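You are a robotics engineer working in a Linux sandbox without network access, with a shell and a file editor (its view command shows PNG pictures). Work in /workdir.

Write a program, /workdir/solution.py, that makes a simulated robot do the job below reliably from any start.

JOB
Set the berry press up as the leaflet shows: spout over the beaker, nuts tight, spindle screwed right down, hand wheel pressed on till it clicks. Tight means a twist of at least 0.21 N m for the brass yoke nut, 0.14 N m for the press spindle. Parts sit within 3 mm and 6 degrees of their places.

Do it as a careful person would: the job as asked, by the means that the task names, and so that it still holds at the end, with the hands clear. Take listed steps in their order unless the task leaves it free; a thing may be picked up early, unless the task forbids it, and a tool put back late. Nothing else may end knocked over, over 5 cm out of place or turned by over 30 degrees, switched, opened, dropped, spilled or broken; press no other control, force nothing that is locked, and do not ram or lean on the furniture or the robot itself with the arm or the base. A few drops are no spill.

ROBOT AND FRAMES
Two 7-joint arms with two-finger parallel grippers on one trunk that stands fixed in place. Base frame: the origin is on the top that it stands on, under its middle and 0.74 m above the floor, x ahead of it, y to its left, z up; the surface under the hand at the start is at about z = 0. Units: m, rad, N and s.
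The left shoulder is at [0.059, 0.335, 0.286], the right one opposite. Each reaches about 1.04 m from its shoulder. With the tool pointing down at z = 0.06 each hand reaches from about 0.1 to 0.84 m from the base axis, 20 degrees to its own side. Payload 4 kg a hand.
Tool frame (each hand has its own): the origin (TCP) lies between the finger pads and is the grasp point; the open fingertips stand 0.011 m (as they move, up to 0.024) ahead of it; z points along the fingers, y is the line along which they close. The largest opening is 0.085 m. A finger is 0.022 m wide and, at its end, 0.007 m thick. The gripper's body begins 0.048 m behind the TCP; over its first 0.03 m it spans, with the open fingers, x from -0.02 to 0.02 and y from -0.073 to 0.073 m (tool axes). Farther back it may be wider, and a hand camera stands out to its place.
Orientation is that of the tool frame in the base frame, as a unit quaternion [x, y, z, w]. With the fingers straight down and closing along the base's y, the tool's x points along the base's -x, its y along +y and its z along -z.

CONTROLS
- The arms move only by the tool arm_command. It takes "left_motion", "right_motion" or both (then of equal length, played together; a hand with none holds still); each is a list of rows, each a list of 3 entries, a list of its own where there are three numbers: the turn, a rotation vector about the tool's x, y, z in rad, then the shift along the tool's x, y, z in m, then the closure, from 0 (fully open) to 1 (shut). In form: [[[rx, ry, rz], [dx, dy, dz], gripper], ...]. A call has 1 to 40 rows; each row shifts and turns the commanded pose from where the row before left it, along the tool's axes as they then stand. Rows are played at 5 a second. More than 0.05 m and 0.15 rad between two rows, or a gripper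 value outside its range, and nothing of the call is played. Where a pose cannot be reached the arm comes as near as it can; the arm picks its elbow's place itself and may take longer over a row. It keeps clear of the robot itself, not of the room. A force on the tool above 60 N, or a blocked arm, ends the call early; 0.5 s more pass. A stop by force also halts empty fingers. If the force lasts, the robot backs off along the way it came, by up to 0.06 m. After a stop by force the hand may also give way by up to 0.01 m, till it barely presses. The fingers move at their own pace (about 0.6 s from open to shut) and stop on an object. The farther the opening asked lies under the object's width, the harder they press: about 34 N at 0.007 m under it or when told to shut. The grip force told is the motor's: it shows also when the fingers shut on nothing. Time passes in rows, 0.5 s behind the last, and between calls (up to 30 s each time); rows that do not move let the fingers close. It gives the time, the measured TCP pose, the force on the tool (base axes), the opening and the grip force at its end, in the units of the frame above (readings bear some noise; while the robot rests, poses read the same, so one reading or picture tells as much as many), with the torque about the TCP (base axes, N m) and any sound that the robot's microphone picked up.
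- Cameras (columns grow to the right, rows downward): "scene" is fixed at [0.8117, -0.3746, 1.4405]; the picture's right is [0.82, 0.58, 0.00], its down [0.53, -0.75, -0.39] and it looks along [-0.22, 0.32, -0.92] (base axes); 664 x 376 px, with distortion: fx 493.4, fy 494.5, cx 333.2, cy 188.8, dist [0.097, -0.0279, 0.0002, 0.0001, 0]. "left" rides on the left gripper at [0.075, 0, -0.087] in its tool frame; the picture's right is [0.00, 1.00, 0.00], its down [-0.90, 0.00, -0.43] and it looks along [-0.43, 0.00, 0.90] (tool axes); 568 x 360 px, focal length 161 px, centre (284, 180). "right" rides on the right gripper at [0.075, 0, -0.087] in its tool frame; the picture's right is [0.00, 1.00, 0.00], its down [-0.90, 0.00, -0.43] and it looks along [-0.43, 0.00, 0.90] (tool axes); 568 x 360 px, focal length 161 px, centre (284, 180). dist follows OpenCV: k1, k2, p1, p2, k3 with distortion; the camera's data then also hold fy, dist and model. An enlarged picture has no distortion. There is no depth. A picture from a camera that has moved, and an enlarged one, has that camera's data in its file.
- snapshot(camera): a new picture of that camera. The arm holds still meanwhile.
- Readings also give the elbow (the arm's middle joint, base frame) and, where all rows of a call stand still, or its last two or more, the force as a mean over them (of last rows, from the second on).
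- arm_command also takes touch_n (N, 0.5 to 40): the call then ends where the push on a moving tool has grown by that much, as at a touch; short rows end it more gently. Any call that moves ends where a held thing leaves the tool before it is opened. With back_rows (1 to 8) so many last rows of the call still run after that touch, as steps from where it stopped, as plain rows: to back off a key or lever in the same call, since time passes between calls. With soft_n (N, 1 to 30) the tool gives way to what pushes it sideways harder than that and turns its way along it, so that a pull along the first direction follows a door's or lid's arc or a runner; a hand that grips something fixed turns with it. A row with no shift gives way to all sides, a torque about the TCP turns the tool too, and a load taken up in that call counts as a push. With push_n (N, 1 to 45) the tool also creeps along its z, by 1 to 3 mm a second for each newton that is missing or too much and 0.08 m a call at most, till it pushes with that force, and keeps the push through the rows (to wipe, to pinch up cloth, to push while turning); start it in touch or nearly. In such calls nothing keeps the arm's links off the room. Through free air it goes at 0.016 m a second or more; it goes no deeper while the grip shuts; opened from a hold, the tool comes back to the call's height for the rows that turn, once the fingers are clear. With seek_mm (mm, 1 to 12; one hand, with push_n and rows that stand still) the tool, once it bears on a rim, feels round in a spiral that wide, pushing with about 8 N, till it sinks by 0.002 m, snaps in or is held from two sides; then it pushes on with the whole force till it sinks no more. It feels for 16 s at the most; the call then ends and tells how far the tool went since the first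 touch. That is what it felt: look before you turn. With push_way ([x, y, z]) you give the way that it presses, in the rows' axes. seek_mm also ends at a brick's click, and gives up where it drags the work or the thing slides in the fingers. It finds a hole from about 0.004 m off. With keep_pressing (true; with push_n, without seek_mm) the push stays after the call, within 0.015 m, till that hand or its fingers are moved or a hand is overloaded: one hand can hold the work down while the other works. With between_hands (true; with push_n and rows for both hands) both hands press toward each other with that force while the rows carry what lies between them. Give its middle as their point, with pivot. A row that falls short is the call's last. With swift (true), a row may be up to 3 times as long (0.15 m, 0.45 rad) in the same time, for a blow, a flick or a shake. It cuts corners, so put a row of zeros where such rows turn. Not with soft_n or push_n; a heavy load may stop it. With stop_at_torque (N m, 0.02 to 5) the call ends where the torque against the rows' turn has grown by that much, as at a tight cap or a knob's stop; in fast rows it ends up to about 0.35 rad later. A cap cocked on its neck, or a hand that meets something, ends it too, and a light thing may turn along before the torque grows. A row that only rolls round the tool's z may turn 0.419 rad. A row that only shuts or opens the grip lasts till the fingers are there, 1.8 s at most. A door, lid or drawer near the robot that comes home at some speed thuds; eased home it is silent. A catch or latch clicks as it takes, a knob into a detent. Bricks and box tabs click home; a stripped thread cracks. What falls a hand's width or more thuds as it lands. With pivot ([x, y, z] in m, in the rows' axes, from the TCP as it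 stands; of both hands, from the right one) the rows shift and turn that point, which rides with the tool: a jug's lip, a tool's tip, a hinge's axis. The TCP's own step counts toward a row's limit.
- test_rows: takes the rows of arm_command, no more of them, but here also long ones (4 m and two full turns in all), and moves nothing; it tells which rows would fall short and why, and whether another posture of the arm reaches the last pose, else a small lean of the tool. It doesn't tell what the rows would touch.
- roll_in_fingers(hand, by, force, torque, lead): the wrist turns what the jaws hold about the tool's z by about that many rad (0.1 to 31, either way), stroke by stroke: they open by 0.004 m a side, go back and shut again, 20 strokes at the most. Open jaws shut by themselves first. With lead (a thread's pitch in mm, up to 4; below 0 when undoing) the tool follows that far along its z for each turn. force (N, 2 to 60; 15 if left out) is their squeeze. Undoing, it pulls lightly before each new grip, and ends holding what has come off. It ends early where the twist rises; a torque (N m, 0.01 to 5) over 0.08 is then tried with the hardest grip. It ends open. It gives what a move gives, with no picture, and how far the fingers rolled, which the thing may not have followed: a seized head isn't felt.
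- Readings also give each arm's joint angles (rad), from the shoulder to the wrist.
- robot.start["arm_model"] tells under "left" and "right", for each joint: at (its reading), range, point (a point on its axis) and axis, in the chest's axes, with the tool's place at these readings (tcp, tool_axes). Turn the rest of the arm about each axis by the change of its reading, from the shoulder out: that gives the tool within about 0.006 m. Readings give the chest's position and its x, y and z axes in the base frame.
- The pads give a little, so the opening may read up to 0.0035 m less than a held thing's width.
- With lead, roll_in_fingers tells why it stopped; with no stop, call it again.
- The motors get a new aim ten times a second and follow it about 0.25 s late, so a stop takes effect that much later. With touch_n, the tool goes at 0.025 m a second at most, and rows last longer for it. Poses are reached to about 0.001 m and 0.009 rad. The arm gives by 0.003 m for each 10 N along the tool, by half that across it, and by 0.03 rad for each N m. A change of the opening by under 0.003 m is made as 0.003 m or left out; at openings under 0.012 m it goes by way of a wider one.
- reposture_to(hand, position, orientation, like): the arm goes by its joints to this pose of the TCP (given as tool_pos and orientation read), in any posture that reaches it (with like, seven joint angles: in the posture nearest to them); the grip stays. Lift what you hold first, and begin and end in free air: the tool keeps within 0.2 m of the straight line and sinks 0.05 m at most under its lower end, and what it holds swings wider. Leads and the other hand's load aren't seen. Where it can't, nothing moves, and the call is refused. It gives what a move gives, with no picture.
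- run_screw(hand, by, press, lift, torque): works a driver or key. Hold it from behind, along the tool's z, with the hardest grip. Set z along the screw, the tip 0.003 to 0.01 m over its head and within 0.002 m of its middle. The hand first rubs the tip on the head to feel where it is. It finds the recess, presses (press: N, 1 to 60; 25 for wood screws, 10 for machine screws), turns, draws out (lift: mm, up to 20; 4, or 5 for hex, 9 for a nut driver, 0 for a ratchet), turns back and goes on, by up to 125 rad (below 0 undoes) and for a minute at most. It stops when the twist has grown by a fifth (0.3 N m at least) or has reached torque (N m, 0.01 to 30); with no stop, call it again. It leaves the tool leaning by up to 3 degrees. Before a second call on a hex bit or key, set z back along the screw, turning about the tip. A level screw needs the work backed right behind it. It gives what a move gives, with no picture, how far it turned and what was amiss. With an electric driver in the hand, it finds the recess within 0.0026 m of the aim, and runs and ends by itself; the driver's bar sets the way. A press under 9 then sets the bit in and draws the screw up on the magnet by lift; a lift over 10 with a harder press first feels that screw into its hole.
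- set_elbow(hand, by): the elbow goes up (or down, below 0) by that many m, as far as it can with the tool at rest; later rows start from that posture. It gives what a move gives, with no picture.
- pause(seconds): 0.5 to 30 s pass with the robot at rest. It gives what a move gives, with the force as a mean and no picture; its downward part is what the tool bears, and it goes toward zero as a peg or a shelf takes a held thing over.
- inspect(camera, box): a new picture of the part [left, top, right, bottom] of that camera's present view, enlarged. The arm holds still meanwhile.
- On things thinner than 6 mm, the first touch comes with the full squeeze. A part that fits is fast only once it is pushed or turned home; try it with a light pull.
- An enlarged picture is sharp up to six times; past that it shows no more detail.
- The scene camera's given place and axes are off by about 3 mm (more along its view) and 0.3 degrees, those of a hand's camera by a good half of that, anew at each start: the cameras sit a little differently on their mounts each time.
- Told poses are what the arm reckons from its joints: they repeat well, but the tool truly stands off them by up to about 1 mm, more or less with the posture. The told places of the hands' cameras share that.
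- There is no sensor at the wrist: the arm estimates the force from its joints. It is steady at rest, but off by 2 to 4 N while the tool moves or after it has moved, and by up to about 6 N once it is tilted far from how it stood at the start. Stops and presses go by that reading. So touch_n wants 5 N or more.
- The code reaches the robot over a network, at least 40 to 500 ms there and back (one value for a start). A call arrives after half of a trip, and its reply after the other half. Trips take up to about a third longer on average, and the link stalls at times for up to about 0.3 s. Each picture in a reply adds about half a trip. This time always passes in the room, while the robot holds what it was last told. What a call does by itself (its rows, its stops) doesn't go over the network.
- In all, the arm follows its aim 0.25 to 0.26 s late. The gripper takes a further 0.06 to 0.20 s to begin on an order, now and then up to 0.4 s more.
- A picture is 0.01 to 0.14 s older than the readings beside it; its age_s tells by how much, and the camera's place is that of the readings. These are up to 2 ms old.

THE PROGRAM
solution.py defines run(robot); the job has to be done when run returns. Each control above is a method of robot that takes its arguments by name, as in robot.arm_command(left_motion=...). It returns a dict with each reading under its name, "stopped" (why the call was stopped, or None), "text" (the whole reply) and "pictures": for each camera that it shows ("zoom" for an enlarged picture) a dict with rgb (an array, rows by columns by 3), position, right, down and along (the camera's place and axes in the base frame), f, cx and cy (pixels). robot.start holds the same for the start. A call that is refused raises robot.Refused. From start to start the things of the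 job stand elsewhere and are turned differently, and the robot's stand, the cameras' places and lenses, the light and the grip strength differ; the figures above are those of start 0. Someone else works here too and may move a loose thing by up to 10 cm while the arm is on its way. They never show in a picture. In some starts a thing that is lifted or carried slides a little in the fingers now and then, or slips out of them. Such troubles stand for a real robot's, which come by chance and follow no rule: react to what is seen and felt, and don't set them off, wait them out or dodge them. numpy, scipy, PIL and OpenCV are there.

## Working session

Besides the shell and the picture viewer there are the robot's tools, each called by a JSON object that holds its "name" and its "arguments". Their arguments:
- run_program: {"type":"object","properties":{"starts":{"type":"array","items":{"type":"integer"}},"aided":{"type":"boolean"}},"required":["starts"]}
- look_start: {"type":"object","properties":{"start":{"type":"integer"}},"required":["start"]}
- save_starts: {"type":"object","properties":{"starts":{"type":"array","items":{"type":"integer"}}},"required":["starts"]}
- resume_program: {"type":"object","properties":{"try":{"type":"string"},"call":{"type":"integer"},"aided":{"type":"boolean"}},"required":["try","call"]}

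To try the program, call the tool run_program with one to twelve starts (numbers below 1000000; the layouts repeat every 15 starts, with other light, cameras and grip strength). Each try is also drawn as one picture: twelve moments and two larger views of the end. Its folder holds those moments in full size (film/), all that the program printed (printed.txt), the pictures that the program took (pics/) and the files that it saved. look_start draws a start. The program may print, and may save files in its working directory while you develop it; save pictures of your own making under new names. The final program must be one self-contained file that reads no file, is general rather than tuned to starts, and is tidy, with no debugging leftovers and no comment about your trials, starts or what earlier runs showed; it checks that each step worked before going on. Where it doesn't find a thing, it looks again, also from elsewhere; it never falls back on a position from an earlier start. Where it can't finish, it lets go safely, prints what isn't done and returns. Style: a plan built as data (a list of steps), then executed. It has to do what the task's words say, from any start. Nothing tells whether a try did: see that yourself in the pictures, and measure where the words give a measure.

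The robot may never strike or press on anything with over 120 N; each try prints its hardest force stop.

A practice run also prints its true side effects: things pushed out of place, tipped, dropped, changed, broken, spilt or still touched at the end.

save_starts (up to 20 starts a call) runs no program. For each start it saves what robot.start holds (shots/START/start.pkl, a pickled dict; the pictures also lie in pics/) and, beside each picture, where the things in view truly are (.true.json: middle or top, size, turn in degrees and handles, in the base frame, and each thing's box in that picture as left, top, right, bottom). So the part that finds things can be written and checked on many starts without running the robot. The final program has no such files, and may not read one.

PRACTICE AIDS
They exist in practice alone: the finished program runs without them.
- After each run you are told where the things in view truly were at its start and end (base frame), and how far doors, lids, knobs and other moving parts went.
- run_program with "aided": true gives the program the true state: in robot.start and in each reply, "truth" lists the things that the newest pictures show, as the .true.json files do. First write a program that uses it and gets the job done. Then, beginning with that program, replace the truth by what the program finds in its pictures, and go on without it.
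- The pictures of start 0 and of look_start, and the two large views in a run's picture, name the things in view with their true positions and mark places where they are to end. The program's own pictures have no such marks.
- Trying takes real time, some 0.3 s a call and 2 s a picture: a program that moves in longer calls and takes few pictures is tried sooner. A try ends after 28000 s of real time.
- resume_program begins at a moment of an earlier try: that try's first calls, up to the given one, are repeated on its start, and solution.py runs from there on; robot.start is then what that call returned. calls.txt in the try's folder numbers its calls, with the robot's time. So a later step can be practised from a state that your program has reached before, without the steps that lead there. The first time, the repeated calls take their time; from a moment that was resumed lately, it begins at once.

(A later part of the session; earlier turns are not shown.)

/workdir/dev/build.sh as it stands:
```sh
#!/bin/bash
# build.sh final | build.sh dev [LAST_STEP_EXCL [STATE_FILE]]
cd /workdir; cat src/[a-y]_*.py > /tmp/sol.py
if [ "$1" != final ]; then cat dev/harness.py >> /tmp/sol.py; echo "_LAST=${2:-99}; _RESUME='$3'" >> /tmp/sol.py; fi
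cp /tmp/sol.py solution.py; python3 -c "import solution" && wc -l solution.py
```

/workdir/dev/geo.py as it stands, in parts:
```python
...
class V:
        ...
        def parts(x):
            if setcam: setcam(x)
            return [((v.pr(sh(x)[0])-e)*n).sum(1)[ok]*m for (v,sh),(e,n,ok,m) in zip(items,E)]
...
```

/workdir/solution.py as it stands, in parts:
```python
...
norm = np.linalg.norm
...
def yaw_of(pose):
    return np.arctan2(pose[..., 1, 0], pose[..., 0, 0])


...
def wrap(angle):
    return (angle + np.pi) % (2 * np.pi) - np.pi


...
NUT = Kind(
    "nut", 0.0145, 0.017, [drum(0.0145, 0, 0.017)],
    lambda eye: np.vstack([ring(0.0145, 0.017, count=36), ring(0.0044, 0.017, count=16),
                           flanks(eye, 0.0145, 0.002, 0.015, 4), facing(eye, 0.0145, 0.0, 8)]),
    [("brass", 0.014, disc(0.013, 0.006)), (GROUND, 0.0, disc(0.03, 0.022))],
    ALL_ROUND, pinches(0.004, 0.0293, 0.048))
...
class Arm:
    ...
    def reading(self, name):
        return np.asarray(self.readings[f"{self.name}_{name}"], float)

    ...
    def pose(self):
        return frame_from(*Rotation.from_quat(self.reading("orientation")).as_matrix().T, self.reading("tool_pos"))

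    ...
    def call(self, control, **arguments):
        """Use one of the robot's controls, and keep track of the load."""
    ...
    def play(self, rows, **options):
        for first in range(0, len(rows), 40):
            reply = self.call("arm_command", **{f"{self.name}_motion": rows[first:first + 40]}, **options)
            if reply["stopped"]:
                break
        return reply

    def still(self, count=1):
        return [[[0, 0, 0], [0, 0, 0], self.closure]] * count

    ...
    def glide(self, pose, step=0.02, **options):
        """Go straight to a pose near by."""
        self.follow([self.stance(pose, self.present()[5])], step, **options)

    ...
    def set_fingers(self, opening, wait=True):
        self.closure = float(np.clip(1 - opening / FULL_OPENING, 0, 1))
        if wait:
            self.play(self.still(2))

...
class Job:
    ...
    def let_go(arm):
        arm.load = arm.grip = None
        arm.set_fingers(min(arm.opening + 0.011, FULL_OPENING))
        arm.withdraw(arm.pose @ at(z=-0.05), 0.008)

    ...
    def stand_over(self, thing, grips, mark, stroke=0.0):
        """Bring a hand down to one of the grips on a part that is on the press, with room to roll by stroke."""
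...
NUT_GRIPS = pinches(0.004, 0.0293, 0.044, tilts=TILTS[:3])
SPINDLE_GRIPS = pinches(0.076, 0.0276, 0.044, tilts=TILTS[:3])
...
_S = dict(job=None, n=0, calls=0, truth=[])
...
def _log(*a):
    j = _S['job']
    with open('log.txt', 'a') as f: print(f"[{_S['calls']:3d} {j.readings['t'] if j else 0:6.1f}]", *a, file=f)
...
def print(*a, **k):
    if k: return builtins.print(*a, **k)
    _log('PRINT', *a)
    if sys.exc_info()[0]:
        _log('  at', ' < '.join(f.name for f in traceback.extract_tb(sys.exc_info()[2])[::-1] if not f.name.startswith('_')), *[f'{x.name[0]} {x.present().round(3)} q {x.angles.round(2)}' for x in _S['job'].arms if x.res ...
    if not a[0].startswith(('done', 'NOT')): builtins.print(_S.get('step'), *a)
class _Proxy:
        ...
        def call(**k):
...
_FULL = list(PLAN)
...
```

{"name": "run_program", "arguments": {"starts": [81,88,84,27,29,83,85,86,94,33,45,17], "aided": true}}

```text
start 81: the program ran to its end; ended at 1298 s after 568 calls; force stops 0; side effects: none; picture: runs/031_start81/film.png
truly, at the start (base frame, m): berry press frame middle [0.499, 0.01, 0.116], turned -171.0 degrees; juice beaker middle [0.459, -0.217, 0.028], turned -113.0 degrees; juice pan middle [0.21, -0.119, 0.016], turned -96.0 degrees; currant basket middle [0.717, -0.016, 0.038], turned -66.0 degrees; press plate middle [0.615, -0.161, 0.014], turned -25.0 degrees; pressure block middle [0.836, -0.107, 0.015], turned -35.0 degrees; press yoke middle [0.229, 0.196, 0.011], turned -70.0 degrees; brass yoke nut middle [0.344, 0.016, 0.009], turned -152.0 degrees; brass yoke nut middle [0.344, -0.056, 0.009], turned -149.0 degrees; press spindle middle [0.744, 0.174, 0.011], turned -75.0 degrees; black hand wheel middle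 [0.879, 0.068, 0.014], turned -59.0 degrees; press leaflet middle [0.524, 0.316, 0.133], turned 0.0 degrees; spindle holder middle [0.68, 0.1, 0.02], turned 0.0 degrees
truly, at the end (base frame, m): berry press frame middle [0.499, 0.01, 0.116], turned -171.0 degrees; juice beaker middle [0.492, 0.063, 0.042], turned -45.0 degrees; juice pan middle [0.502, -0.012, 0.094], turned -171.0 degrees; currant basket middle [0.505, -0.024, 0.127], turned -44.0 degrees; press plate middle [0.505, -0.024, 0.153], turned -1.0 degrees; pressure block middle [0.505, -0.025, 0.166], turned -11.0 degrees; press yoke middle [0.504, -0.024, 0.211], turned -171.0 degrees; brass yoke nut middle [0.582, -0.013, 0.224], turned 149.0 degrees; brass yoke nut middle [0.427, -0.036, 0.224], turned -120.0 degrees; press spindle middle [0.504, -0.024, 0.231], turned 52.0 degrees; black hand wheel middle [0.504, -0.024, 0.276], turned -80.0 degrees; press leaflet middle [0.524, 0.316, 0.133], turned 0.0 degrees

start 88: the program ran to its end; ended at 1348 s after 571 calls; force stops 0; side effects: none; picture: runs/031_start88/film.png
truly, at the start (base frame, m): berry press frame middle [0.492, 0.064, 0.116], turned 98.0 degrees; juice beaker middle [0.427, -0.214, 0.028], turned 61.0 degrees; juice pan middle [0.183, -0.104, 0.016], turned 172.0 degrees; currant basket middle [0.707, 0.0, 0.038], turned 178.0 degrees; press plate middle [0.672, -0.213, 0.014], turned 161.0 degrees; pressure block middle [0.842, 0.13, 0.015], turned 121.0 degrees; press yoke middle [0.184, 0.237, 0.011], turned -96.0 degrees; brass yoke nut middle [0.354, -0.012, 0.009], turned 176.0 degrees; brass yoke nut middle [0.354, 0.096, 0.009], turned 158.0 degrees; press spindle middle [0.731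, 0.095, 0.015], turned -50.0 degrees; black hand wheel middle [0.846, -0.01, 0.014], turned 171.0 degrees; press leaflet middle [0.486, 0.316, 0.133], turned 0.0 degrees; spindle holder middle [0.68, 0.1, 0.02], turned 0.0 degrees
truly, at the end (base frame, m): berry press frame middle [0.492, 0.064, 0.116], turned 98.0 degrees; juice beaker middle [0.545, 0.071, 0.042], turned 69.0 degrees; juice pan middle [0.47, 0.061, 0.094], turned 98.0 degrees; currant basket middle [0.457, 0.06, 0.127], turned 156.0 degrees; press plate middle [0.458, 0.06, 0.153], turned -161.0 degrees; pressure block middle [0.457, 0.059, 0.166], turned 99.0 degrees; press yoke middle [0.457, 0.059, 0.211], turned -82.0 degrees; brass yoke nut middle [0.446, 0.137, 0.224], turned -123.0 degrees; brass yoke nut middle [0.468, -0.018, 0.224], turned 51.0 degrees; press spindle middle [0.457, 0.059, 0.231], turned 119.0 degrees; black hand wheel middle [0.457, 0.059, 0.276], turned -166.0 degrees; press leaflet middle [0.486, 0.316, 0.133], turned 0.0 degrees

start 84: the program ran to its end; ended at 1406 s after 527 calls; force stops 0; side effects: none; picture: runs/031_start84/film.png
truly, at the start (base frame, m): berry press frame middle [0.342, -0.076, 0.116], turned -92.0 degrees; juice beaker middle [0.185, 0.008, 0.028], turned 154.0 degrees; juice pan middle [0.271, 0.279, 0.016], turned -21.0 degrees; currant basket middle [0.15, -0.107, 0.038], turned -94.0 degrees; press plate middle [0.316, -0.253, 0.014], turned 83.0 degrees; pressure block middle [0.47, -0.344, 0.015], turned 136.0 degrees; press yoke middle [0.463, 0.255, 0.011], turned -100.0 degrees; brass yoke nut middle [0.321, 0.141, 0.009], turned 103.0 degrees; brass yoke nut middle [0.382, 0.098, 0.009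], turned -164.0 degrees; press spindle middle [0.503, -0.184, 0.015], turned 75.0 degrees; black hand wheel middle [0.615, -0.369, 0.014], turned -44.0 degrees; spindle holder middle [0.45, -0.23, 0.02], turned -90.0 degrees; press leaflet middle [0.664, -0.07, 0.133], turned -89.0 degrees
truly, at the end (base frame, m): berry press frame middle [0.342, -0.076, 0.116], turned -92.0 degrees; juice beaker middle [0.289, -0.073, 0.042], turned 92.0 degrees; juice pan middle [0.364, -0.077, 0.094], turned -92.0 degrees; currant basket middle [0.377, -0.077, 0.127], turned -95.0 degrees; press plate middle [0.377, -0.077, 0.153], turned 99.0 degrees; pressure block middle [0.378, -0.077, 0.166], turned -177.0 degrees; press yoke middle [0.377, -0.077, 0.211], turned 88.0 degrees; brass yoke nut middle [0.38, 0.001, 0.224], turned 62.0 degrees; brass yoke nut middle [0.375, -0.155, 0.224], turned 156.0 degrees; press spindle middle [0.377, -0.077, 0.231], turned 147.0 degrees; black hand wheel middle [0.377, -0.077, 0.276], turned 44.0 degrees; spindle holder middle [0.45, -0.23, 0.02], turned -90.0 degrees

start 27: the program ran to its end; ended at 1279 s after 581 calls; force stops 0; side effects: none; picture: runs/031_start27/film.png
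truly, at the start (base frame, m): berry press frame middle [0.352, -0.144, 0.116], turned -39.0 degrees; juice beaker middle [0.167, -0.268, 0.028], turned 127.0 degrees; juice pan middle [0.105, 0.126, 0.016], turned -50.0 degrees; currant basket middle [0.503, -0.321, 0.038], turned -67.0 degrees; press plate middle [0.621, -0.483, 0.014], turned -53.0 degrees; pressure block middle [0.348, -0.378, 0.015], turned -94.0 degrees; press yoke middle [0.355, 0.261, 0.011], turned 77.0 degrees; brass yoke nut middle [0.18, -0.16, 0.009], turned -137.0 degrees; brass yoke nut middle [0.448, -0.016, 0.009], turned 117.0 degrees; press spindle middle [0.628, -0.181, 0.011], turned 169.0 degrees; black hand wheel middle [0.71, -0.346, 0.014], turned -125.0 degrees; press leaflet middle [0.612, 0.036, 0.133], turned -46.0 degrees; spindle holder middle [0.552, -0.198, 0.02], turned -45.0 degrees
truly, at the end (base frame, m): berry press frame middle [0.352, -0.144, 0.116], turned -39.0 degrees; juice beaker middle [0.32, -0.186, 0.042], turned 29.0 degrees; juice pan middle [0.365, -0.127, 0.094], turned -40.0 degrees; currant basket middle [0.374, -0.116, 0.127], turned -65.0 degrees; press plate middle [0.374, -0.116, 0.153], turned 3.0 degrees; pressure block middle [0.374, -0.116, 0.166], turned -57.0 degrees; press yoke middle [0.374, -0.116, 0.211], turned 141.0 degrees; brass yoke nut middle [0.313, -0.068, 0.224], turned -152.0 degrees; brass yoke nut middle [0.435, -0.165, 0.224], turned 117.0 degrees; press spindle middle [0.374, -0.116, 0.231], turned -43.0 degrees; black hand wheel middle [0.374, -0.116, 0.276], turned -86.0 degrees; press leaflet middle [0.612, 0.036, 0.133], turned -46.0 degrees
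6   the nut is not where it was seen

start 29: the program ran to its end; ended at 1356 s after 617 calls; force stops 0; side effects: none; picture: runs/031_start29/film.png
truly, at the start (base frame, m): berry press frame middle [0.49, 0.015, 0.116], turned 180.0 degrees; juice beaker middle [0.628, 0.083, 0.028], turned 177.0 degrees; juice pan middle [0.866, -0.005, 0.016], turned -80.0 degrees; currant basket middle [0.302, 0.104, 0.038], turned -8.0 degrees; press plate middle [0.134, 0.088, 0.014], turned -28.0 degrees; pressure block middle [0.147, -0.006, 0.015], turned 175.0 degrees; press yoke middle [0.637, -0.149, 0.011], turned -8.0 degrees; brass yoke nut middle [0.646, -0.062, 0.009], turned 139.0 degrees; brass yoke nut middle [0.437, -0.133, 0.009], turned 72.0 degrees; press spindle middle [0.293, -0.102, 0.018], turned 29.0 degrees; black hand wheel middle [0.184, -0.188, 0.014], turned -146.0 degrees; press leaflet middle [0.484, -0.307, 0.133], turned 177.0 degrees; spindle holder middle [0.32, -0.1, 0.02], turned -180.0 degrees
truly, at the end (base frame, m): berry press frame middle [0.49, 0.015, 0.116], turned 180.0 degrees; juice beaker middle [0.49, 0.069, 0.042], turned -165.0 degrees; juice pan middle [0.491, -0.007, 0.094], turned -180.0 degrees; currant basket middle [0.49, -0.02, 0.127], turned -54.0 degrees; press plate middle [0.49, -0.02, 0.153], turned -13.0 degrees; pressure block middle [0.49, -0.02, 0.166], turned -169.0 degrees; press yoke middle [0.49, -0.019, 0.211], turned 0.0 degrees; brass yoke nut middle [0.568, -0.02, 0.224], turned 83.0 degrees; brass yoke nut middle [0.412, -0.02, 0.224], turned 84.0 degrees; press spindle middle [0.49, -0.019, 0.231], turned 142.0 degrees; black hand wheel middle [0.49, -0.019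, 0.276], turned -72.0 degrees; press leaflet middle [0.484, -0.307, 0.133], turned 177.0 degrees; spindle holder middle [0.32, -0.1, 0.02], turned -180.0 degrees
0   the beaker is not where it was seen

start 83: the program ran to its end; ended at 1307 s after 585 calls; force stops 0; side effects: none; picture: runs/031_start83/film.png
truly, at the start (base frame, m): berry press frame middle [0.512, -0.052, 0.116], turned -3.0 degrees; juice beaker middle [0.665, 0.175, 0.028], turned 68.0 degrees; juice pan middle [0.884, 0.048, 0.016], turned -10.0 degrees; currant basket middle [0.332, 0.156, 0.038], turned 54.0 degrees; press plate middle [0.308, 0.027, 0.014], turned -92.0 degrees; pressure block middle [0.15, -0.019, 0.015], turned -10.0 degrees; press yoke middle [0.752, -0.128, 0.011], turned 180.0 degrees; brass yoke nut middle [0.647, 0.091, 0.009], turned -84.0 degrees; brass yoke nut middle [0.727, -0.065, 0.009], turned 64.0 degrees; press spindle middle [0.323, -0.044, 0.01], turned -57.0 degrees; black hand wheel middle [0.174, -0.135, 0.014], turned 14.0 degrees; press leaflet middle [0.478, -0.296, 0.133], turned 174.0 degrees; spindle holder middle [0.32, -0.1, 0.02], turned -180.0 degrees
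truly, at the end (base frame, m): berry press frame middle [0.512, -0.052, 0.116], turned -3.0 degrees; juice beaker middle [0.51, -0.104, 0.042], turned 15.0 degrees; juice pan middle [0.513, -0.03, 0.094], turned -3.0 degrees; currant basket middle [0.514, -0.017, 0.127], turned 7.0 degrees; press plate middle [0.514, -0.017, 0.153], turned -124.0 degrees; pressure block middle [0.515, -0.016, 0.166], turned 32.0 degrees; press yoke middle [0.513, -0.016, 0.211], turned 177.0 degrees; brass yoke nut middle [0.435, -0.013, 0.224], turned -107.0 degrees; brass yoke nut middle [0.591, -0.02, 0.224], turned 22.0 degrees; press spindle middle [0.513, -0.016, 0.231], turned 107.0 degrees; black hand wheel middle [0.513, -0.016, 0.276], turned 101.0 degrees; press leaflet middle [0.478, -0.296, 0.133], turned 174.0 degrees; spindle holder middle [0.32, -0.1, 0.02], turned -180.0 degrees
0   the beaker is not where it was seen

start 85: the program ran to its end; ended at 1326 s after 567 calls; force stops 0; side effects: none; picture: runs/031_start85/film.png
truly, at the start (base frame, m): berry press frame middle [0.514, -0.025, 0.116], turned 4.0 degrees; juice beaker middle [0.349, -0.14, 0.028], turned -137.0 degrees; juice pan middle [0.221, -0.022, 0.016], turned 86.0 degrees; currant basket middle [0.618, -0.205, 0.038], turned -20.0 degrees; press plate middle [0.774, -0.167, 0.014], turned 32.0 degrees; pressure block middle [0.53, 0.133, 0.015], turned 95.0 degrees; press yoke middle [0.219, 0.109, 0.011], turned 2.0 degrees; brass yoke nut middle [0.485, -0.163, 0.009], turned -136.0 degrees; brass yoke nut middle [0.371, -0.055, 0.009], turned 167.0 degrees; press spindle middle [0.673, 0.061, 0.015], turned -47.0 degrees; black hand wheel middle [0.925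, 0.043, 0.014], turned -74.0 degrees; press leaflet middle [0.462, 0.296, 0.133], turned 1.0 degrees; spindle holder middle [0.713, 0.112, 0.02], turned -32.0 degrees
truly, at the end (base frame, m): berry press frame middle [0.514, -0.025, 0.116], turned 4.0 degrees; juice beaker middle [0.518, -0.079, 0.042], turned -148.0 degrees; juice pan middle [0.513, -0.003, 0.094], turned 3.0 degrees; currant basket middle [0.512, 0.01, 0.127], turned -16.0 degrees; press plate middle [0.512, 0.01, 0.153], turned 51.0 degrees; pressure block middle [0.513, 0.01, 0.166], turned 83.0 degrees; press yoke middle [0.513, 0.01, 0.211], turned 4.0 degrees; brass yoke nut middle [0.434, 0.005, 0.224], turned -122.0 degrees; brass yoke nut middle [0.59, 0.014, 0.224], turned -135.0 degrees; press spindle middle [0.513, 0.01, 0.231], turned -74.0 degrees; black hand wheel middle [0.513, 0.01, 0.276], turned -100.0 degrees; press leaflet middle [0.462, 0.296, 0.133], turned 1.0 degrees

start 86: the program ran to its end; ended at 1385 s after 645 calls; force stops 0; side effects: none; picture: runs/031_start86/film.png
truly, at the start (base frame, m): berry press frame middle [0.587, 0.118, 0.116], turned -90.0 degrees; juice beaker middle [0.776, 0.212, 0.028], turned 15.0 degrees; juice pan middle [0.854, 0.01, 0.016], turned -73.0 degrees; currant basket middle [0.326, 0.092, 0.038], turned -174.0 degrees; press plate middle [0.163, 0.169, 0.014], turned 144.0 degrees; pressure block middle [0.155, -0.003, 0.015], turned 170.0 degrees; press yoke middle [0.665, -0.13, 0.011], turned -3.0 degrees; brass yoke nut middle [0.728, 0.087, 0.009], turned 65.0 degrees; brass yoke nut middle [0.646, -0.038, 0.009], turned 124.0 degrees; press spindle middle [0.461, 0.005, 0.011], turned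 -6.0 degrees; black hand wheel middle [0.193, -0.105, 0.014], turned -20.0 degrees; press leaflet middle [0.506, -0.321, 0.133], turned 180.0 degrees; spindle holder middle [0.37, -0.1, 0.02], turned 180.0 degrees
truly, at the end (base frame, m): berry press frame middle [0.587, 0.119, 0.116], turned -90.0 degrees; juice beaker middle [0.534, 0.119, 0.042], turned 15.0 degrees; juice pan middle [0.609, 0.119, 0.094], turned -90.0 degrees; currant basket middle [0.622, 0.119, 0.127], turned -171.0 degrees; press plate middle [0.623, 0.117, 0.153], turned 73.0 degrees; pressure block middle [0.623, 0.117, 0.166], turned -155.0 degrees; press yoke middle [0.622, 0.118, 0.211], turned -90.0 degrees; brass yoke nut middle [0.622, 0.197, 0.224], turned 91.0 degrees; brass yoke nut middle [0.622, 0.041, 0.224], turned 101.0 degrees; press spindle middle [0.622, 0.118, 0.231], turned 116.0 degrees; black hand wheel middle [0.622, 0.118, 0.276], turned 40.0 degrees; press leaflet middle [0.506, -0.321, 0.133], turned 180.0 degrees; spindle holder middle [0.37, -0.1, 0.02], turned 180.0 degrees
1   the juice pan is not where it was seen
8   the nut slipped out of the fingers

start 94: the program ran to its end; ended at 1364 s after 563 calls; force stops 0; side effects: none; picture: runs/031_start94/film.png
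truly, at the start (base frame, m): berry press frame middle [0.427, -0.058, 0.116], turned -101.0 degrees; juice beaker middle [0.205, -0.002, 0.028], turned -65.0 degrees; juice pan middle [0.354, 0.276, 0.016], turned -102.0 degrees; currant basket middle [0.189, -0.197, 0.038], turned -137.0 degrees; press plate middle [0.212, -0.347, 0.014], turned -143.0 degrees; pressure block middle [0.393, -0.366, 0.015], turned -90.0 degrees; press yoke middle [0.603, 0.257, 0.011], turned 117.0 degrees; brass yoke nut middle [0.289, 0.041, 0.009], turned 95.0 degrees; brass yoke nut middle [0.443, 0.122, 0.009], turned -39.0 degrees; press spindle middle [0.488, -0.263, 0.015], turned -44.0 degrees; black hand wheel middle [0.534, -0.4, 0.014], turned -83.0 degrees; spindle holder middle [0.45, -0.23, 0.02], turned -90.0 degrees; press leaflet middle [0.669, -0.093, 0.133], turned -88.0 degrees
truly, at the end (base frame, m): berry press frame middle [0.427, -0.058, 0.116], turned -101.0 degrees; juice beaker middle [0.375, -0.048, 0.042], turned -15.0 degrees; juice pan middle [0.449, -0.061, 0.094], turned -101.0 degrees; currant basket middle [0.462, -0.064, 0.127], turned -149.0 degrees; press plate middle [0.461, -0.063, 0.153], turned -109.0 degrees; pressure block middle [0.461, -0.064, 0.166], turned -55.0 degrees; press yoke middle [0.461, -0.064, 0.211], turned 79.0 degrees; brass yoke nut middle [0.476, 0.012, 0.224], turned 41.0 degrees; brass yoke nut middle [0.447, -0.141, 0.224], turned -91.0 degrees; press spindle middle [0.461, -0.064, 0.231], turned 62.0 degrees; black hand wheel middle [0.461, -0.064, 0.276], turned -34.0 degrees; spindle holder middle [0.45, -0.23, 0.02], turned -90.0 degrees

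start 33: the program ran to its end; ended at 1383 s after 636 calls; force stops 0; side effects: none; picture: runs/031_start33/film.png
truly, at the start (base frame, m): berry press frame middle [0.59, 0.015, 0.116], turned 180.0 degrees; juice beaker middle [0.817, 0.038, 0.028], turned -162.0 degrees; juice pan middle [0.938, -0.008, 0.016], turned -11.0 degrees; currant basket middle [0.373, 0.063, 0.038], turned -84.0 degrees; press plate middle [0.501, 0.185, 0.014], turned 106.0 degrees; pressure block middle [0.28, 0.121, 0.015], turned 76.0 degrees; press yoke middle [0.597, -0.157, 0.011], turned -160.0 degrees; brass yoke nut middle [0.722, 0.092, 0.009], turned 6.0 degrees; brass yoke nut middle [0.761, -0.136, 0.009], turned 107.0 degrees; press spindle middle [0.385, -0.159, 0.011], turned 94.0 degrees; black hand wheel middle [0.266, -0.188, 0.014], turned 91.0 degrees; spindle holder middle [0.42, -0.1, 0.02], turned 180.0 degrees; press leaflet middle [0.59, -0.321, 0.133], turned 179.0 degrees
truly, at the end (base frame, m): berry press frame middle [0.59, 0.015, 0.116], turned 180.0 degrees; juice beaker middle [0.591, 0.068, 0.042], turned 152.0 degrees; juice pan middle [0.59, -0.007, 0.094], turned -180.0 degrees; currant basket middle [0.59, -0.02, 0.127], turned -129.0 degrees; press plate middle [0.59, -0.021, 0.153], turned 91.0 degrees; pressure block middle [0.591, -0.02, 0.166], turned 45.0 degrees; press yoke middle [0.589, -0.02, 0.211], turned 180.0 degrees; brass yoke nut middle [0.668, -0.02, 0.224], turned -16.0 degrees; brass yoke nut middle [0.512, -0.02, 0.224], turned 66.0 degrees; press spindle middle [0.589, -0.02, 0.231], turned 69.0 degrees; black hand wheel middle [0.589, -0.02, 0.276], turned 120.0 degrees; press leaflet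 middle [0.59, -0.321, 0.133], turned 179.0 degrees; spindle holder middle [0.42, -0.1, 0.02], turned 180.0 degrees
6   the nut is not where it was seen

start 45: the program ran to its end; ended at 1482 s after 677 calls; force stops 0; side effects: none; picture: runs/031_start45/film.png
truly, at the start (base frame, m): berry press frame middle [0.516, -0.018, 0.116], turned -1.0 degrees; juice beaker middle [0.255, -0.109, 0.028], turned -170.0 degrees; juice pan middle [0.214, 0.044, 0.016], turned -167.0 degrees; currant basket middle [0.486, -0.195, 0.038], turned 44.0 degrees; press plate middle [0.645, -0.178, 0.014], turned -62.0 degrees; pressure block middle [0.535, 0.132, 0.015], turned -34.0 degrees; press yoke middle [0.2, 0.251, 0.011], turned 5.0 degrees; brass yoke nut middle [0.361, -0.003, 0.009], turned -129.0 degrees; brass yoke nut middle [0.437, 0.119, 0.009], turned -179.0 degrees; press spindle middle [0.72, 0.146, 0.011], turned -117.0 degrees; black hand wheel middle [0.929, 0.08, 0.014], turned -128.0 degrees; press leaflet middle [0.548, 0.319, 0.133], turned 0.0 degrees; spindle holder middle [0.744, 0.039, 0.02], turned 1.0 degrees
truly, at the end (base frame, m): berry press frame middle [0.516, -0.018, 0.116], turned -1.0 degrees; juice beaker middle [0.515, -0.071, 0.042], turned -173.0 degrees; juice pan middle [0.517, 0.004, 0.094], turned -1.0 degrees; currant basket middle [0.517, 0.018, 0.127], turned 42.0 degrees; press plate middle [0.517, 0.017, 0.153], turned -48.0 degrees; pressure block middle [0.518, 0.017, 0.166], turned -35.0 degrees; press yoke middle [0.518, 0.018, 0.211], turned -1.0 degrees; brass yoke nut middle [0.595, 0.016, 0.224], turned -47.0 degrees; brass yoke nut middle [0.439, 0.019, 0.224], turned 111.0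 degrees; press spindle middle [0.518, 0.018, 0.231], turned -23.0 degrees; black hand wheel middle [0.518, 0.018, 0.276], turned -145.0 degrees; press leaflet middle [0.548, 0.319, 0.133], turned 0.0 degrees
0   the beaker is not where it was seen
10   the spindle slipped out of the fingers

start 17: the program ran to its end; ended at 1183 s after 534 calls; force stops 0; side effects: none; picture: runs/031_start17/film.png
truly, at the start (base frame, m): berry press frame middle [0.464, 0.054, 0.116], turned -174.0 degrees; juice beaker middle [0.714, 0.082, 0.028], turned -34.0 degrees; juice pan middle [0.859, -0.075, 0.016], turned -172.0 degrees; currant basket middle [0.384, 0.222, 0.038], turned 111.0 degrees; press plate middle [0.068, 0.106, 0.014], turned -86.0 degrees; pressure block middle [0.175, 0.025, 0.015], turned -43.0 degrees; press yoke middle [0.58, -0.116, 0.011], turned 2.0 degrees; brass yoke nut middle [0.634, 0.106, 0.009], turned 5.0 degrees; brass yoke nut middle [0.667, 0.008, 0.009], turned 60.0 degrees; press spindle middle [0.261, -0.006, 0.011], turned 150.0 degrees; black hand wheel middle [0.162, -0.189, 0.014], turned 83.0 degrees; press leaflet middle [0.498, -0.3, 0.133], turned -179.0 degrees; spindle holder middle [0.32, -0.1, 0.02], turned 180.0 degrees
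truly, at the end (base frame, m): berry press frame middle [0.464, 0.054, 0.116], turned -174.0 degrees; juice beaker middle [0.458, 0.106, 0.042], turned -89.0 degrees; juice pan middle [0.466, 0.032, 0.094], turned -175.0 degrees; currant basket middle [0.467, 0.018, 0.127], turned 55.0 degrees; press plate middle [0.467, 0.019, 0.153], turned 8.0 degrees; pressure block middle [0.467, 0.02, 0.166], turned -67.0 degrees; press yoke middle [0.467, 0.02, 0.211], turned 6.0 degrees; brass yoke nut middle [0.39, 0.012, 0.224], turned -43.0 degrees; brass yoke nut middle [0.545, 0.027, 0.224], turned 75.0 degrees; press spindle middle [0.467, 0.02, 0.231], turned 130.0 degrees; black hand wheel middle [0.467, 0.02, 0.276], turned 178.0 degrees; press leaflet middle [0.498, -0.3, 0.133], turned -179.0 degrees; spindle holder middle [0.32, -0.1, 0.02], turned 180.0 degrees
```

```bash
cd /workdir; grep -H FINAL runs/031_*/log.txt | sed 's/runs.031_start//; s/.log.txt:\[[^]]*\]//'; ls runs/031_start45; cat runs/031_start45/printed.txt | tail -20; grep "roll_in" runs/031_start45/log.txt | cut -c1-250 | sed -n '1,3p;10,16p;34,40p'
```

```text
17 FINAL bea 0.8/-0 pan 0.7/1/-1d bas 1.4/1 pla 0.7/0 blo 1.0/0 yok 1.0/0 nut 1.0/-0 nut 0.4/-0 spi 1.0/0 whe 1.0/1
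27 FINAL bea 1.6/-1 pan 0.6/1/-1d bas 0.8/1 pla 0.8/0 blo 0.8/0 yok 0.8/0 nut 0.5/-1 nut 1.0/-1 spi 0.8/0 whe 0.8/1
29 FINAL bea 1.0/-1 pan 1.1/1/0d bas 0.0/1 pla 0.0/0 blo 0.0/0 yok 1.0/0 nut 0.0/-1 nut 0.0/-1 spi 1.0/0 whe 1.0/1
33 FINAL bea 1.0/-1 pan 0.5/1/0d bas 0.0/1 pla 1.0/0 blo 1.0/0 yok 1.0/0 nut 0.0/-1 nut 0.0/-1 spi 1.0/0 whe 1.0/1
45 FINAL bea 0.1/-1 pan 0.8/1/0d bas 1.1/1 pla 0.4/0 blo 1.4/0 yok 1.7/0 nut 0.5/-1 nut 0.7/-1 spi 1.7/0 whe 1.7/1
81 FINAL bea 1.4/-1 pan 0.8/1/0d bas 0.8/1 pla 0.8/0 blo 0.7/0 yok 0.7/0 nut 0.8/-1 nut 0.9/-1 spi 0.7/0 whe 0.7/1
83 FINAL bea 1.2/-0 pan 0.5/1/0d bas 0.2/1 pla 0.2/0 blo 1.6/0 yok 1.3/0 nut 0.9/-0 nut 1.3/-0 spi 1.3/0 whe 1.3/1
84 FINAL bea 1.2/-0 pan 0.6/1/0d bas 0.2/1 pla 0.2/0 blo 1.0/0 yok 0.2/0 nut 0.4/-0 nut 0.8/-0 spi 0.2/0 whe 0.2/1
85 FINAL bea 1.2/-1 pan 0.7/1/-1d bas 0.4/1 pla 0.4/0 blo 1.4/0 yok 1.4/0 nut 0.6/-1 nut 1.5/-1 spi 1.4/0 whe 1.4/1
86 FINAL bea 0.0/-1 pan 0.5/1/0d bas 0.0/1 pla 2.2/0 blo 2.2/0 yok 1.0/0 nut 0.0/-1 nut 0.0/-1 spi 1.0/0 whe 1.0/1
88 FINAL bea 0.6/-1 pan 0.7/1/0d bas 0.9/1 pla 1.1/0 blo 0.4/0 yok 0.4/0 nut 0.8/-1 nut 0.2/-1 spi 0.4/0 whe 0.4/1
94 FINAL bea 0.1/-1 pan 1.4/1/0d bas 0.9/1 pla 1.7/0 blo 0.8/0 yok 0.8/0 nut 0.3/-1 nut 0.6/-1 spi 0.8/0 whe 0.8/1
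calls.txt
film
film.png
fit001.pkl
fit002.pkl
fit003.pkl
fit004.pkl
fit005.pkl
fit006.pkl
fit007.pkl
fit008.pkl
fit009.pkl
fit010.pkl
fit011.pkl
fit012.pkl
fit013.pkl
fit014.pkl
fit015.pkl
fit016.pkl
fit017.pkl
fit018.pkl
fit019.pkl
fit020.pkl
fit021.pkl
fit022.pkl
fit023.pkl
fit024.pkl
fit025.pkl
fit026.pkl
fit027.pkl
fit028.pkl
fit029.pkl
fit030.pkl
fit031.pkl
fit032.pkl
fit033.pkl
fit034.pkl
fit035.pkl
fit036.pkl
fit037.pkl
fit038.pkl
fit039.pkl
fit040.pkl
fit041.pkl
fit042.pkl
fit043.pkl
fit044.pkl
fit045.pkl
fit046.pkl
fit047.pkl
fit048.pkl
fit049.pkl
fit050.pkl
fit051.pkl
fit052.pkl
fit053.pkl
fit054.pkl
fit055.pkl
fit056.pkl
fit057.pkl
fit058.pkl
fit059.pkl
fit060.pkl
fit061.pkl
fit062.pkl
fit063.pkl
fit064.pkl
fit065.pkl
fit066.pkl
fit067.pkl
fit068.pkl
fit069.pkl
fit070.pkl
fit071.pkl
fit072.pkl
fit073.pkl
fit074.pkl
fit075.pkl
fit076.pkl
fit077.pkl
fit078.pkl
fit079.pkl
fit080.pkl
fit081.pkl
fit082.pkl
fit083.pkl
fit084.pkl
fit085.pkl
fit086.pkl
fit087.pkl
log.txt
pics
printed.txt
solution.py
state0.pkl
state1.pkl
state10.pkl
state11.pkl
state12.pkl
state13.pkl
state2.pkl
state3.pkl
state4.pkl
state5.pkl
state6.pkl
state7.pkl
state8.pkl
state9.pkl
0   the beaker is not where it was seen
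10   the spindle slipped out of the fingers
[285  461.1]   said roll_in_fingers l fingers rolled: 3.002 | strokes: 2 F [-0.2, -0.3, 0.0] z 0.2506 elb [0.3279, 0.208, 0.5862] q7 1.168 [0.5945, 0.0158] 0.0451 [0.27, -0.16, 0.13]
[290  479.1]   said roll_in_fingers l fingers rolled: 3.002 | strokes: 2 F [0.6, 0.1, 0.4] z 0.25 elb [0.3338, 0.216, 0.584] q7 1.136 [0.5943, 0.0161] 0.0443 [0.2, 0.0, -0.09]
[295  497.1]   said roll_in_fingers l fingers rolled: 3.002 | strokes: 2 F [-1.7, 1.4, -1.2] z 0.2502 elb [0.3351, 0.219, 0.5842] q7 1.129 [0.5941, 0.0161] 0.0443 [0.0, -0.39, 0.16]
[330  622.6]   said roll_in_fingers l fingers rolled: 3.002 | strokes: 2 F [-0.1, 1.7, -1.1] z 0.2457 elb [0.34, 0.2202, 0.5803] q7 1.096 [0.5948, 0.015] 0.0448 [0.0, -0.07, 0.09]
[335  640.6]   said roll_in_fingers l fingers rolled: 3.002 | strokes: 2 F [1.0, -0.7, -0.2] z 0.2453 elb [0.3412, 0.2209, 0.5789] q7 1.108 [0.5948, 0.0157] 0.0443 [0.16, -0.02, -0.02]
[340  658.6]   said roll_in_fingers l fingers rolled: 3.002 | strokes: 2 F [-0.9, -1.0, -1.2] z 0.2443 elb [0.34, 0.2221, 0.581] q7 1.1 [0.5947, 0.0157] 0.0443 [0.26, -0.42, -0.04]
[345  676.6]   said roll_in_fingers l fingers rolled: 1.606 | strokes: 3 | stopped: the twist at the wrist rose to the torque asked for F [-0.3, -0.5, -0.6] z 0.2442 elb [0.309, 0.1722, 0.586] q7 -1.107 [0.5936, 0.0149] 0.0448 [0.23, -0.29, 0.16]
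[396  787.4]   said roll_in_fingers r fingers rolled: 3.002 | strokes: 2 F [1.0, 0.8, -0.4] z 0.2507 elb [0.1971, -0.162, 0.6459] q7 -1.881 [0.4387, 0.0192] 0.0448 [-0.11, 0.12, 0.07]
[401  805.2]   said roll_in_fingers r fingers rolled: 3.002 | strokes: 2 F [-0.7, 0.7, -1.1] z 0.2501 elb [0.198, -0.1639, 0.6469] q7 -1.883 [0.4387, 0.0195] 0.0448 [-0.04, -0.01, 0.05]
[404  821.0]   said roll_in_fingers r fingers rolled: 3.002 | strokes: 2 F [0.2, 0.4, -2.5] z 0.2493 elb [0.198, -0.165, 0.647] q7 -1.887 [0.4389, 0.0192] 0.0443 [0.08, -0.01, 0.09]
[624 1379.7]   said roll_in_fingers r fingers rolled: 3.002 | strokes: 2 F [0.7, -0.3, -1.3] z 0.2838 elb [0.259, -0.1591, 0.6149] q7 -1.33 [0.517, 0.0186] 0.0416 [0.04, 0.23, -0.13]
[629 1397.5]   said roll_in_fingers r fingers rolled: 0.733 | strokes: 2 | stopped: the twist at the wrist rose to the torque asked for F [-1.4, 1.1, -0.1] z 0.2829 elb [0.305, -0.2098, 0.6062] q7 1.127 [0.5181, 0.0179] 0.0421 [-0.15, -0.26, -0.08]
```

View /workdir/runs/031_start45/film.png

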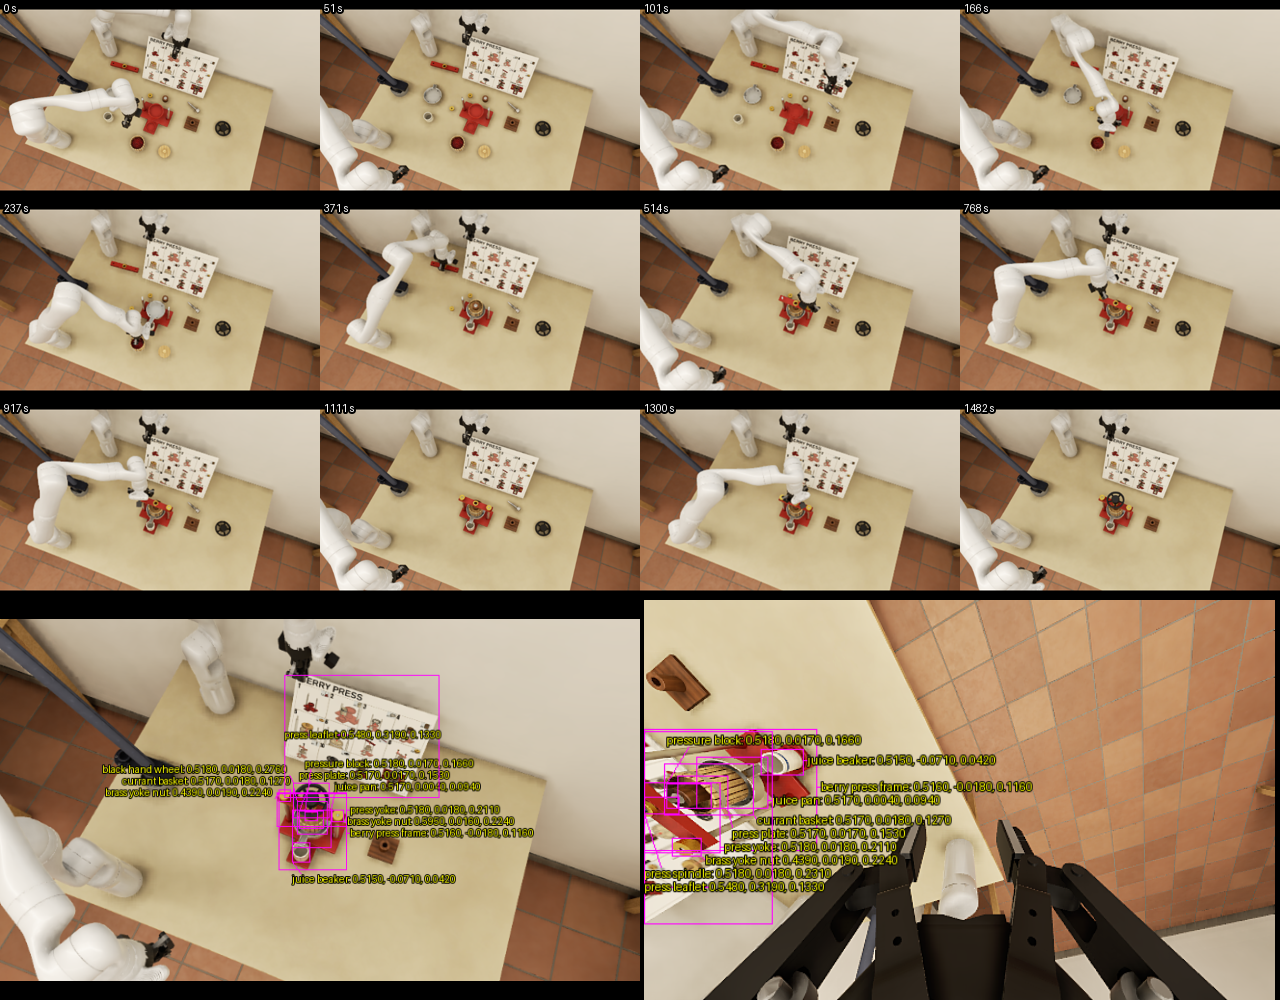

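```bash
cd /workdir && cat > dev/x_twist.py <<'E'

@dataclass
class Twist(Step):
    grips: list
    mark: object
    top: float
    def do(self, job):
        thing = job.parts[self.part]
        arm = job.stand_over(thing, self.grips, self.mark, 1.0)
        def yaw():
            arm.call('snapshot', camera=arm.name)
            ts = [t for t in _S['truth'] if t['name'].split()[-1] == thing.kind.name.split()[-1]]
            return min(ts, key=lambda t: norm(t['centre'][:2] - thing.pose[:2, 3]))['yaw'] if ts else None
        arm.play(arm.still(4)); m0 = arm.reading('moment')[2]; _log('open', m0, yaw())
        arm.set_fingers(0); arm.play(arm.still(4)); y0 = yaw_of(arm.pose); _log('shut', arm.reading('moment'), yaw())
        for i in range(60):
            arm.play([[[0, 0, .004], [0, 0, 0], 1]] + arm.still(3)); m = arm.reading('moment')[2] - m0
            _log(i, 'turn %.4f' % wrap(y0 - yaw_of(arm.pose)), 'Mz %.3f' % m, yaw())
            if abs(m) > self.top: break
        job.let_go(arm); arm.play(arm.still(4)); _log('open', arm.reading('moment')[2], yaw())
_FULL[8] = Twist('twist', 'first nut', NUT_GRIPS, NUT.edges, 0.55)
_FULL[12] = Twist('twist', 'spindle', SPINDLE_GRIPS, head_edges, 0.4)
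E
dev/build.sh dev 9 /workdir/runs/031_start17/state8.pkl; cat dev/x_twist.py >> solution.py; python3 -c "
import pickle
for i in (8,12): print(pickle.load(open('runs/031_start17/state%d.pkl'%i,'rb'))['calls'])"; grep -A14 "STEP 3" runs/031_start86/log.txt | cut -c1-200
```

```text
2196 solution.py
300
491
[178  301.3] STEP 3 lay the plate in the basket (real 555)
[180  304.9] take press plate right cost 0.56 grasp [ 0.1644  0.1655  0.04   -0.     -0.1745  2.0944] goal [ 0.6194  0.1165  0.179  -0.     -0.1745  0.7871]
[184  311.5]   fit29 locate press plate s=0.93 moved [ 0.6 -0.2 -0.3] 0.0deg err [ 0.6 -1.2 -0.3] tilt 0.0/0
[186  313.5]   fit30 locate press plate s=0.85 moved [-0.   0.4 -0.2] 0.0deg err [ 0.5 -0.7 -0.4] tilt 0.0/0
[192  324.1]   held 0.0221 F [-1.4  0.1 -1.5]
[195  328.2]   fit31 peek press frame s=0.73 moved [ 0.8 -0.8 -0.7] 0.1deg err [ 0.2 -0.3 -0.9] yaw -0.0 tilt 0.0/0
[196  328.2]   fit32 load press plate ok=True 0.82 open 0.0221 off [-0.2  0.1  0.2] [0.  0.1 0. ] err [-0.2 -0.1 -0.4] tilt 0.3/1
[199  330.3]   fit33 load press plate ok=True 0.89 open 0.0221 off [-0.2  0.1  0.2] [0.  0.2 0. ] err [ 0.1 -0.9 -0.5] tilt 0.3/1
[204  339.7]   sank hit=False z 0.1388
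[204  339.7]   let go at z 0.1388 F [-0.5  1.   4.6]
[207  343.4]   fit34 check_seat press plate s=0.95 moved [ 0.6 -0.5  0.1] 0.0deg err [-0.3  0.2  0.1] tilt 0.0/0
[207  343.4] PRINT done: lay the plate in the basket
[207  343.4] STEP 4 set the block on the plate (real 629)
[209  347.8] take pressure block left cost 0.38 grasp [ 0.155  -0.001   0.0381 -0.     -0.     -1.0472] goal [ 0.6222  0.1177  0.1891 -0.     -0.     -0.524 ]
[212  351.9]   fit35 locate pressure block s=0.90 moved [-0.4 -0.9 -0.1] 0.0deg err [-0.4  1.1  0.1] tilt 0.0/0
```

{"name": "resume_program", "arguments": {"try": "031_start17", "call": 300, "aided": true}}

```text
start 17: the program ran to its end; ended at 708 s after 140 calls; force stops 0; side effects: none; picture: runs/032_start17/film.png
truly, at the start (base frame, m): berry press frame middle [0.464, 0.054, 0.116], turned -174.0 degrees; juice beaker middle [0.714, 0.082, 0.028], turned -34.0 degrees; juice pan middle [0.859, -0.075, 0.016], turned -172.0 degrees; currant basket middle [0.384, 0.222, 0.038], turned 111.0 degrees; press plate middle [0.068, 0.106, 0.014], turned -86.0 degrees; pressure block middle [0.175, 0.025, 0.015], turned -43.0 degrees; press yoke middle [0.58, -0.116, 0.011], turned 2.0 degrees; brass yoke nut middle [0.634, 0.106, 0.009], turned 5.0 degrees; brass yoke nut middle [0.667, 0.008, 0.009], turned 60.0 degrees; press spindle middle [0.261, -0.006, 0.011], turned 150.0 degrees; black hand wheel middle [0.162, -0.189, 0.014], turned 83.0 degrees; press leaflet middle [0.498, -0.3, 0.133], turned -179.0 degrees; spindle holder middle [0.32, -0.1, 0.02], turned 180.0 degrees
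truly, at the end (base frame, m): berry press frame middle [0.464, 0.054, 0.116], turned -174.0 degrees; juice beaker middle [0.458, 0.106, 0.042], turned -89.0 degrees; juice pan middle [0.466, 0.032, 0.094], turned -175.0 degrees; currant basket middle [0.467, 0.018, 0.127], turned 55.0 degrees; press plate middle [0.467, 0.019, 0.153], turned 8.0 degrees; pressure block middle [0.467, 0.02, 0.166], turned -67.0 degrees; press yoke middle [0.467, 0.02, 0.211], turned 6.0 degrees; brass yoke nut middle [0.389, 0.012, 0.224], turned -43.0 degrees; brass yoke nut middle [0.667, 0.008, 0.009], turned 60.0 degrees; press spindle middle [0.261, -0.006, 0.011], turned 150.0 degrees; black hand wheel middle [0.162, -0.189, 0.014], turned 83.0 degrees; press leaflet middle [0.498, -0.3, 0.133], turned -179.0 degrees; spindle holder middle [0.32, -0.1, 0.02], turned 180.0 degrees
```

```bash
cd /workdir && cut -c1-150 runs/032_start17/log.txt | grep -v said | awk 'NR<12 || NR%4==0 || NR>62'; grep roll_in runs/031_start17/log.txt | sed -n '12,14p' | cut -c1-200
```

```text
[300  597.0] STEP 8 twist (real 0)
[303  598.5]   fit1 stand_over nut s=0.78 moved [ 0.4 -0.2  0.4] 0.0deg err [ 1.  -0.6  0.9] tilt 0.0/0
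[310  607.2] open 0.3 -43.0
[313  610.0] shut [-0.11 -0.24  0.29] -43.0
[315  611.5] 0 turn -0.0000 Mz 0.220 -43.0
[317  613.0] 1 turn -0.0000 Mz 0.040 -43.0
[319  614.4] 2 turn 0.0040 Mz 0.300 -43.0
[321  615.9] 3 turn 0.0100 Mz 0.190 -43.0
[323  617.3] 4 turn 0.0140 Mz 0.200 -43.0
[325  618.8] 5 turn 0.0200 Mz 0.250 -43.0
[327  620.2] 6 turn 0.0220 Mz 0.030 -43.0
[329  621.7] 7 turn 0.0280 Mz 0.240 -43.0
[337  627.5] 11 turn 0.0420 Mz 0.100 -43.0
[345  633.4] 15 turn 0.0600 Mz 0.030 -43.0
[353  640.0] 19 turn 0.0760 Mz 0.160 -43.0
[361  645.8] 23 turn 0.0920 Mz -0.070 -43.0
[369  651.6] 27 turn 0.1080 Mz -0.070 -43.0
[377  657.4] 31 turn 0.1280 Mz 0.040 -43.0
[385  663.4] 35 turn 0.1400 Mz 0.050 -43.0
[393  669.2] 39 turn 0.1600 Mz 0.140 -43.0
[401  675.0] 43 turn 0.1761 Mz 0.090 -43.0
[409  680.9] 47 turn 0.1940 Mz 0.110 -43.0
[417  686.7] 51 turn 0.2080 Mz -0.150 -43.0
[425  693.3] 55 turn 0.2261 Mz 0.040 -43.0
[431  697.7] 58 turn 0.2421 Mz -0.050 -43.0
[433  699.1] 59 turn 0.2441 Mz -0.120 -43.0
[437  704.3] open 0.22 -43.0
[437  704.3] PRINT done: twist
[439  707.9] END (real 312)
[439  707.9] FINAL bea 0.8/-0 pan 0.7/1/-1d bas 1.4/1 pla 0.7/0 blo 1.0/0 yok 1.0/0 nut 1.5/-0 nut 123.3/-216 spi 208.2/-220 t84 whe 369.8/-262
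[292  559.9]   said roll_in_fingers l fingers rolled: 3.002 | strokes: 2 F [-0.8, 0.5, 1.1] z 0.2441 elb [0.2261, 0.2581, 0.6658] q7 0.698 [0.3893, 0.0111] 0.0443 [-0.28, 0.0, 0.28]
[297  577.6]   said roll_in_fingers l fingers rolled: 1.99 | strokes: 3 | stopped: the twist at the wrist rose to the torque asked for F [-0.7, -1.4, -0.6] z 0.2431 elb [0.19, 0.2228, 0.671] q7 -1.011
[338  650.5]   said roll_in_fingers l fingers rolled: 3.002 | strokes: 2 F [0.3, -0.7, -2.4] z 0.2509 elb [0.306, 0.225, 0.611] q7 0.731 [0.5445, 0.027] 0.0443 [-0.05, 0.08, 0.34]
```

```bash
cd /workdir && cat > dev/x_twist.py <<'E'

@dataclass
class Twist(Step):
    grips: list
    mark: object
    lead: float
    torques: list
    def do(self, job):
        thing = job.parts[self.part]
        arm = job.stand_over(thing, self.grips, self.mark, 1.0); home = arm.pose
        def yaw():
            arm.call('snapshot', camera=arm.name)
            ts = [t for t in _S['truth'] if t['name'].split()[-1] == thing.kind.name.split()[-1]]
            t = min(ts, key=lambda t: norm(t['centre'][:2] - thing.pose[:2, 3])); return t['yaw'], t['centre'], [t['yaw'] for t in _S['truth'] if t['name'].endswith('frame')]
        _log('before', yaw())
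        for q in self.torques:
            arm.glide(home, slack=.0006)
            r = arm.call('roll_in_fingers', hand=arm.name, by=np.sign(q) * 1.0, force=15, lead=np.sign(q) * self.lead, torque=abs(q))
            _log('ASKED', q, yaw())
        job.let_go(arm)
_FULL[8] = Twist('twist', 'first nut', NUT_GRIPS, NUT.edges, 1.25, [.15, .21, .26, .32, .32, -.1, -.15, -.21, -.26, .32, .36, .4, .45, .5, .6, .7, .85, 1.0])
_FULL[12] = Twist('twist', 'spindle', SPINDLE_GRIPS, head_edges, 3., [.1, .14, .18, .22, .22, -.1, -.14, -.18, .22, .26, .3, .35, .4, .5, .6, .8])
E
dev/build.sh dev 9 /workdir/runs/031_start17/state8.pkl; cat dev/x_twist.py >> solution.py
```

```text
2196 solution.py
```

{"name": "resume_program", "arguments": {"try": "031_start17", "call": 300, "aided": true}}

```text
start 17: the program ran to its end; ended at 896 s after 120 calls; force stops 0; side effects: none; picture: runs/033_start17/film.png
truly, at the start (base frame, m): berry press frame middle [0.464, 0.054, 0.116], turned -174.0 degrees; juice beaker middle [0.714, 0.082, 0.028], turned -34.0 degrees; juice pan middle [0.859, -0.075, 0.016], turned -172.0 degrees; currant basket middle [0.384, 0.222, 0.038], turned 111.0 degrees; press plate middle [0.068, 0.106, 0.014], turned -86.0 degrees; pressure block middle [0.175, 0.025, 0.015], turned -43.0 degrees; press yoke middle [0.58, -0.116, 0.011], turned 2.0 degrees; brass yoke nut middle [0.634, 0.106, 0.009], turned 5.0 degrees; brass yoke nut middle [0.667, 0.008, 0.009], turned 60.0 degrees; press spindle middle [0.261, -0.006, 0.011], turned 150.0 degrees; black hand wheel middle [0.162, -0.189, 0.014], turned 83.0 degrees; press leaflet middle [0.498, -0.3, 0.133], turned -179.0 degrees; spindle holder middle [0.32, -0.1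, 0.02], turned 180.0 degrees
truly, at the end (base frame, m): berry press frame middle [0.464, 0.054, 0.116], turned -175.0 degrees; juice beaker middle [0.458, 0.106, 0.042], turned -89.0 degrees; juice pan middle [0.465, 0.032, 0.094], turned -176.0 degrees; currant basket middle [0.466, 0.018, 0.127], turned 55.0 degrees; press plate middle [0.466, 0.019, 0.153], turned 8.0 degrees; pressure block middle [0.467, 0.02, 0.166], turned -67.0 degrees; press yoke middle [0.467, 0.02, 0.211], turned 5.0 degrees; brass yoke nut middle [0.389, 0.012, 0.224], turned -47.0 degrees; brass yoke nut middle [0.667, 0.008, 0.009], turned 60.0 degrees; press spindle middle [0.261, -0.006, 0.011], turned 150.0 degrees; black hand wheel middle [0.162, -0.189, 0.014], turned 83.0 degrees; press leaflet middle [0.498, -0.3, 0.133], turned -179.0 degrees; spindle holder middle [0.32, -0.1, 0.02], turned 180.0 degrees
```

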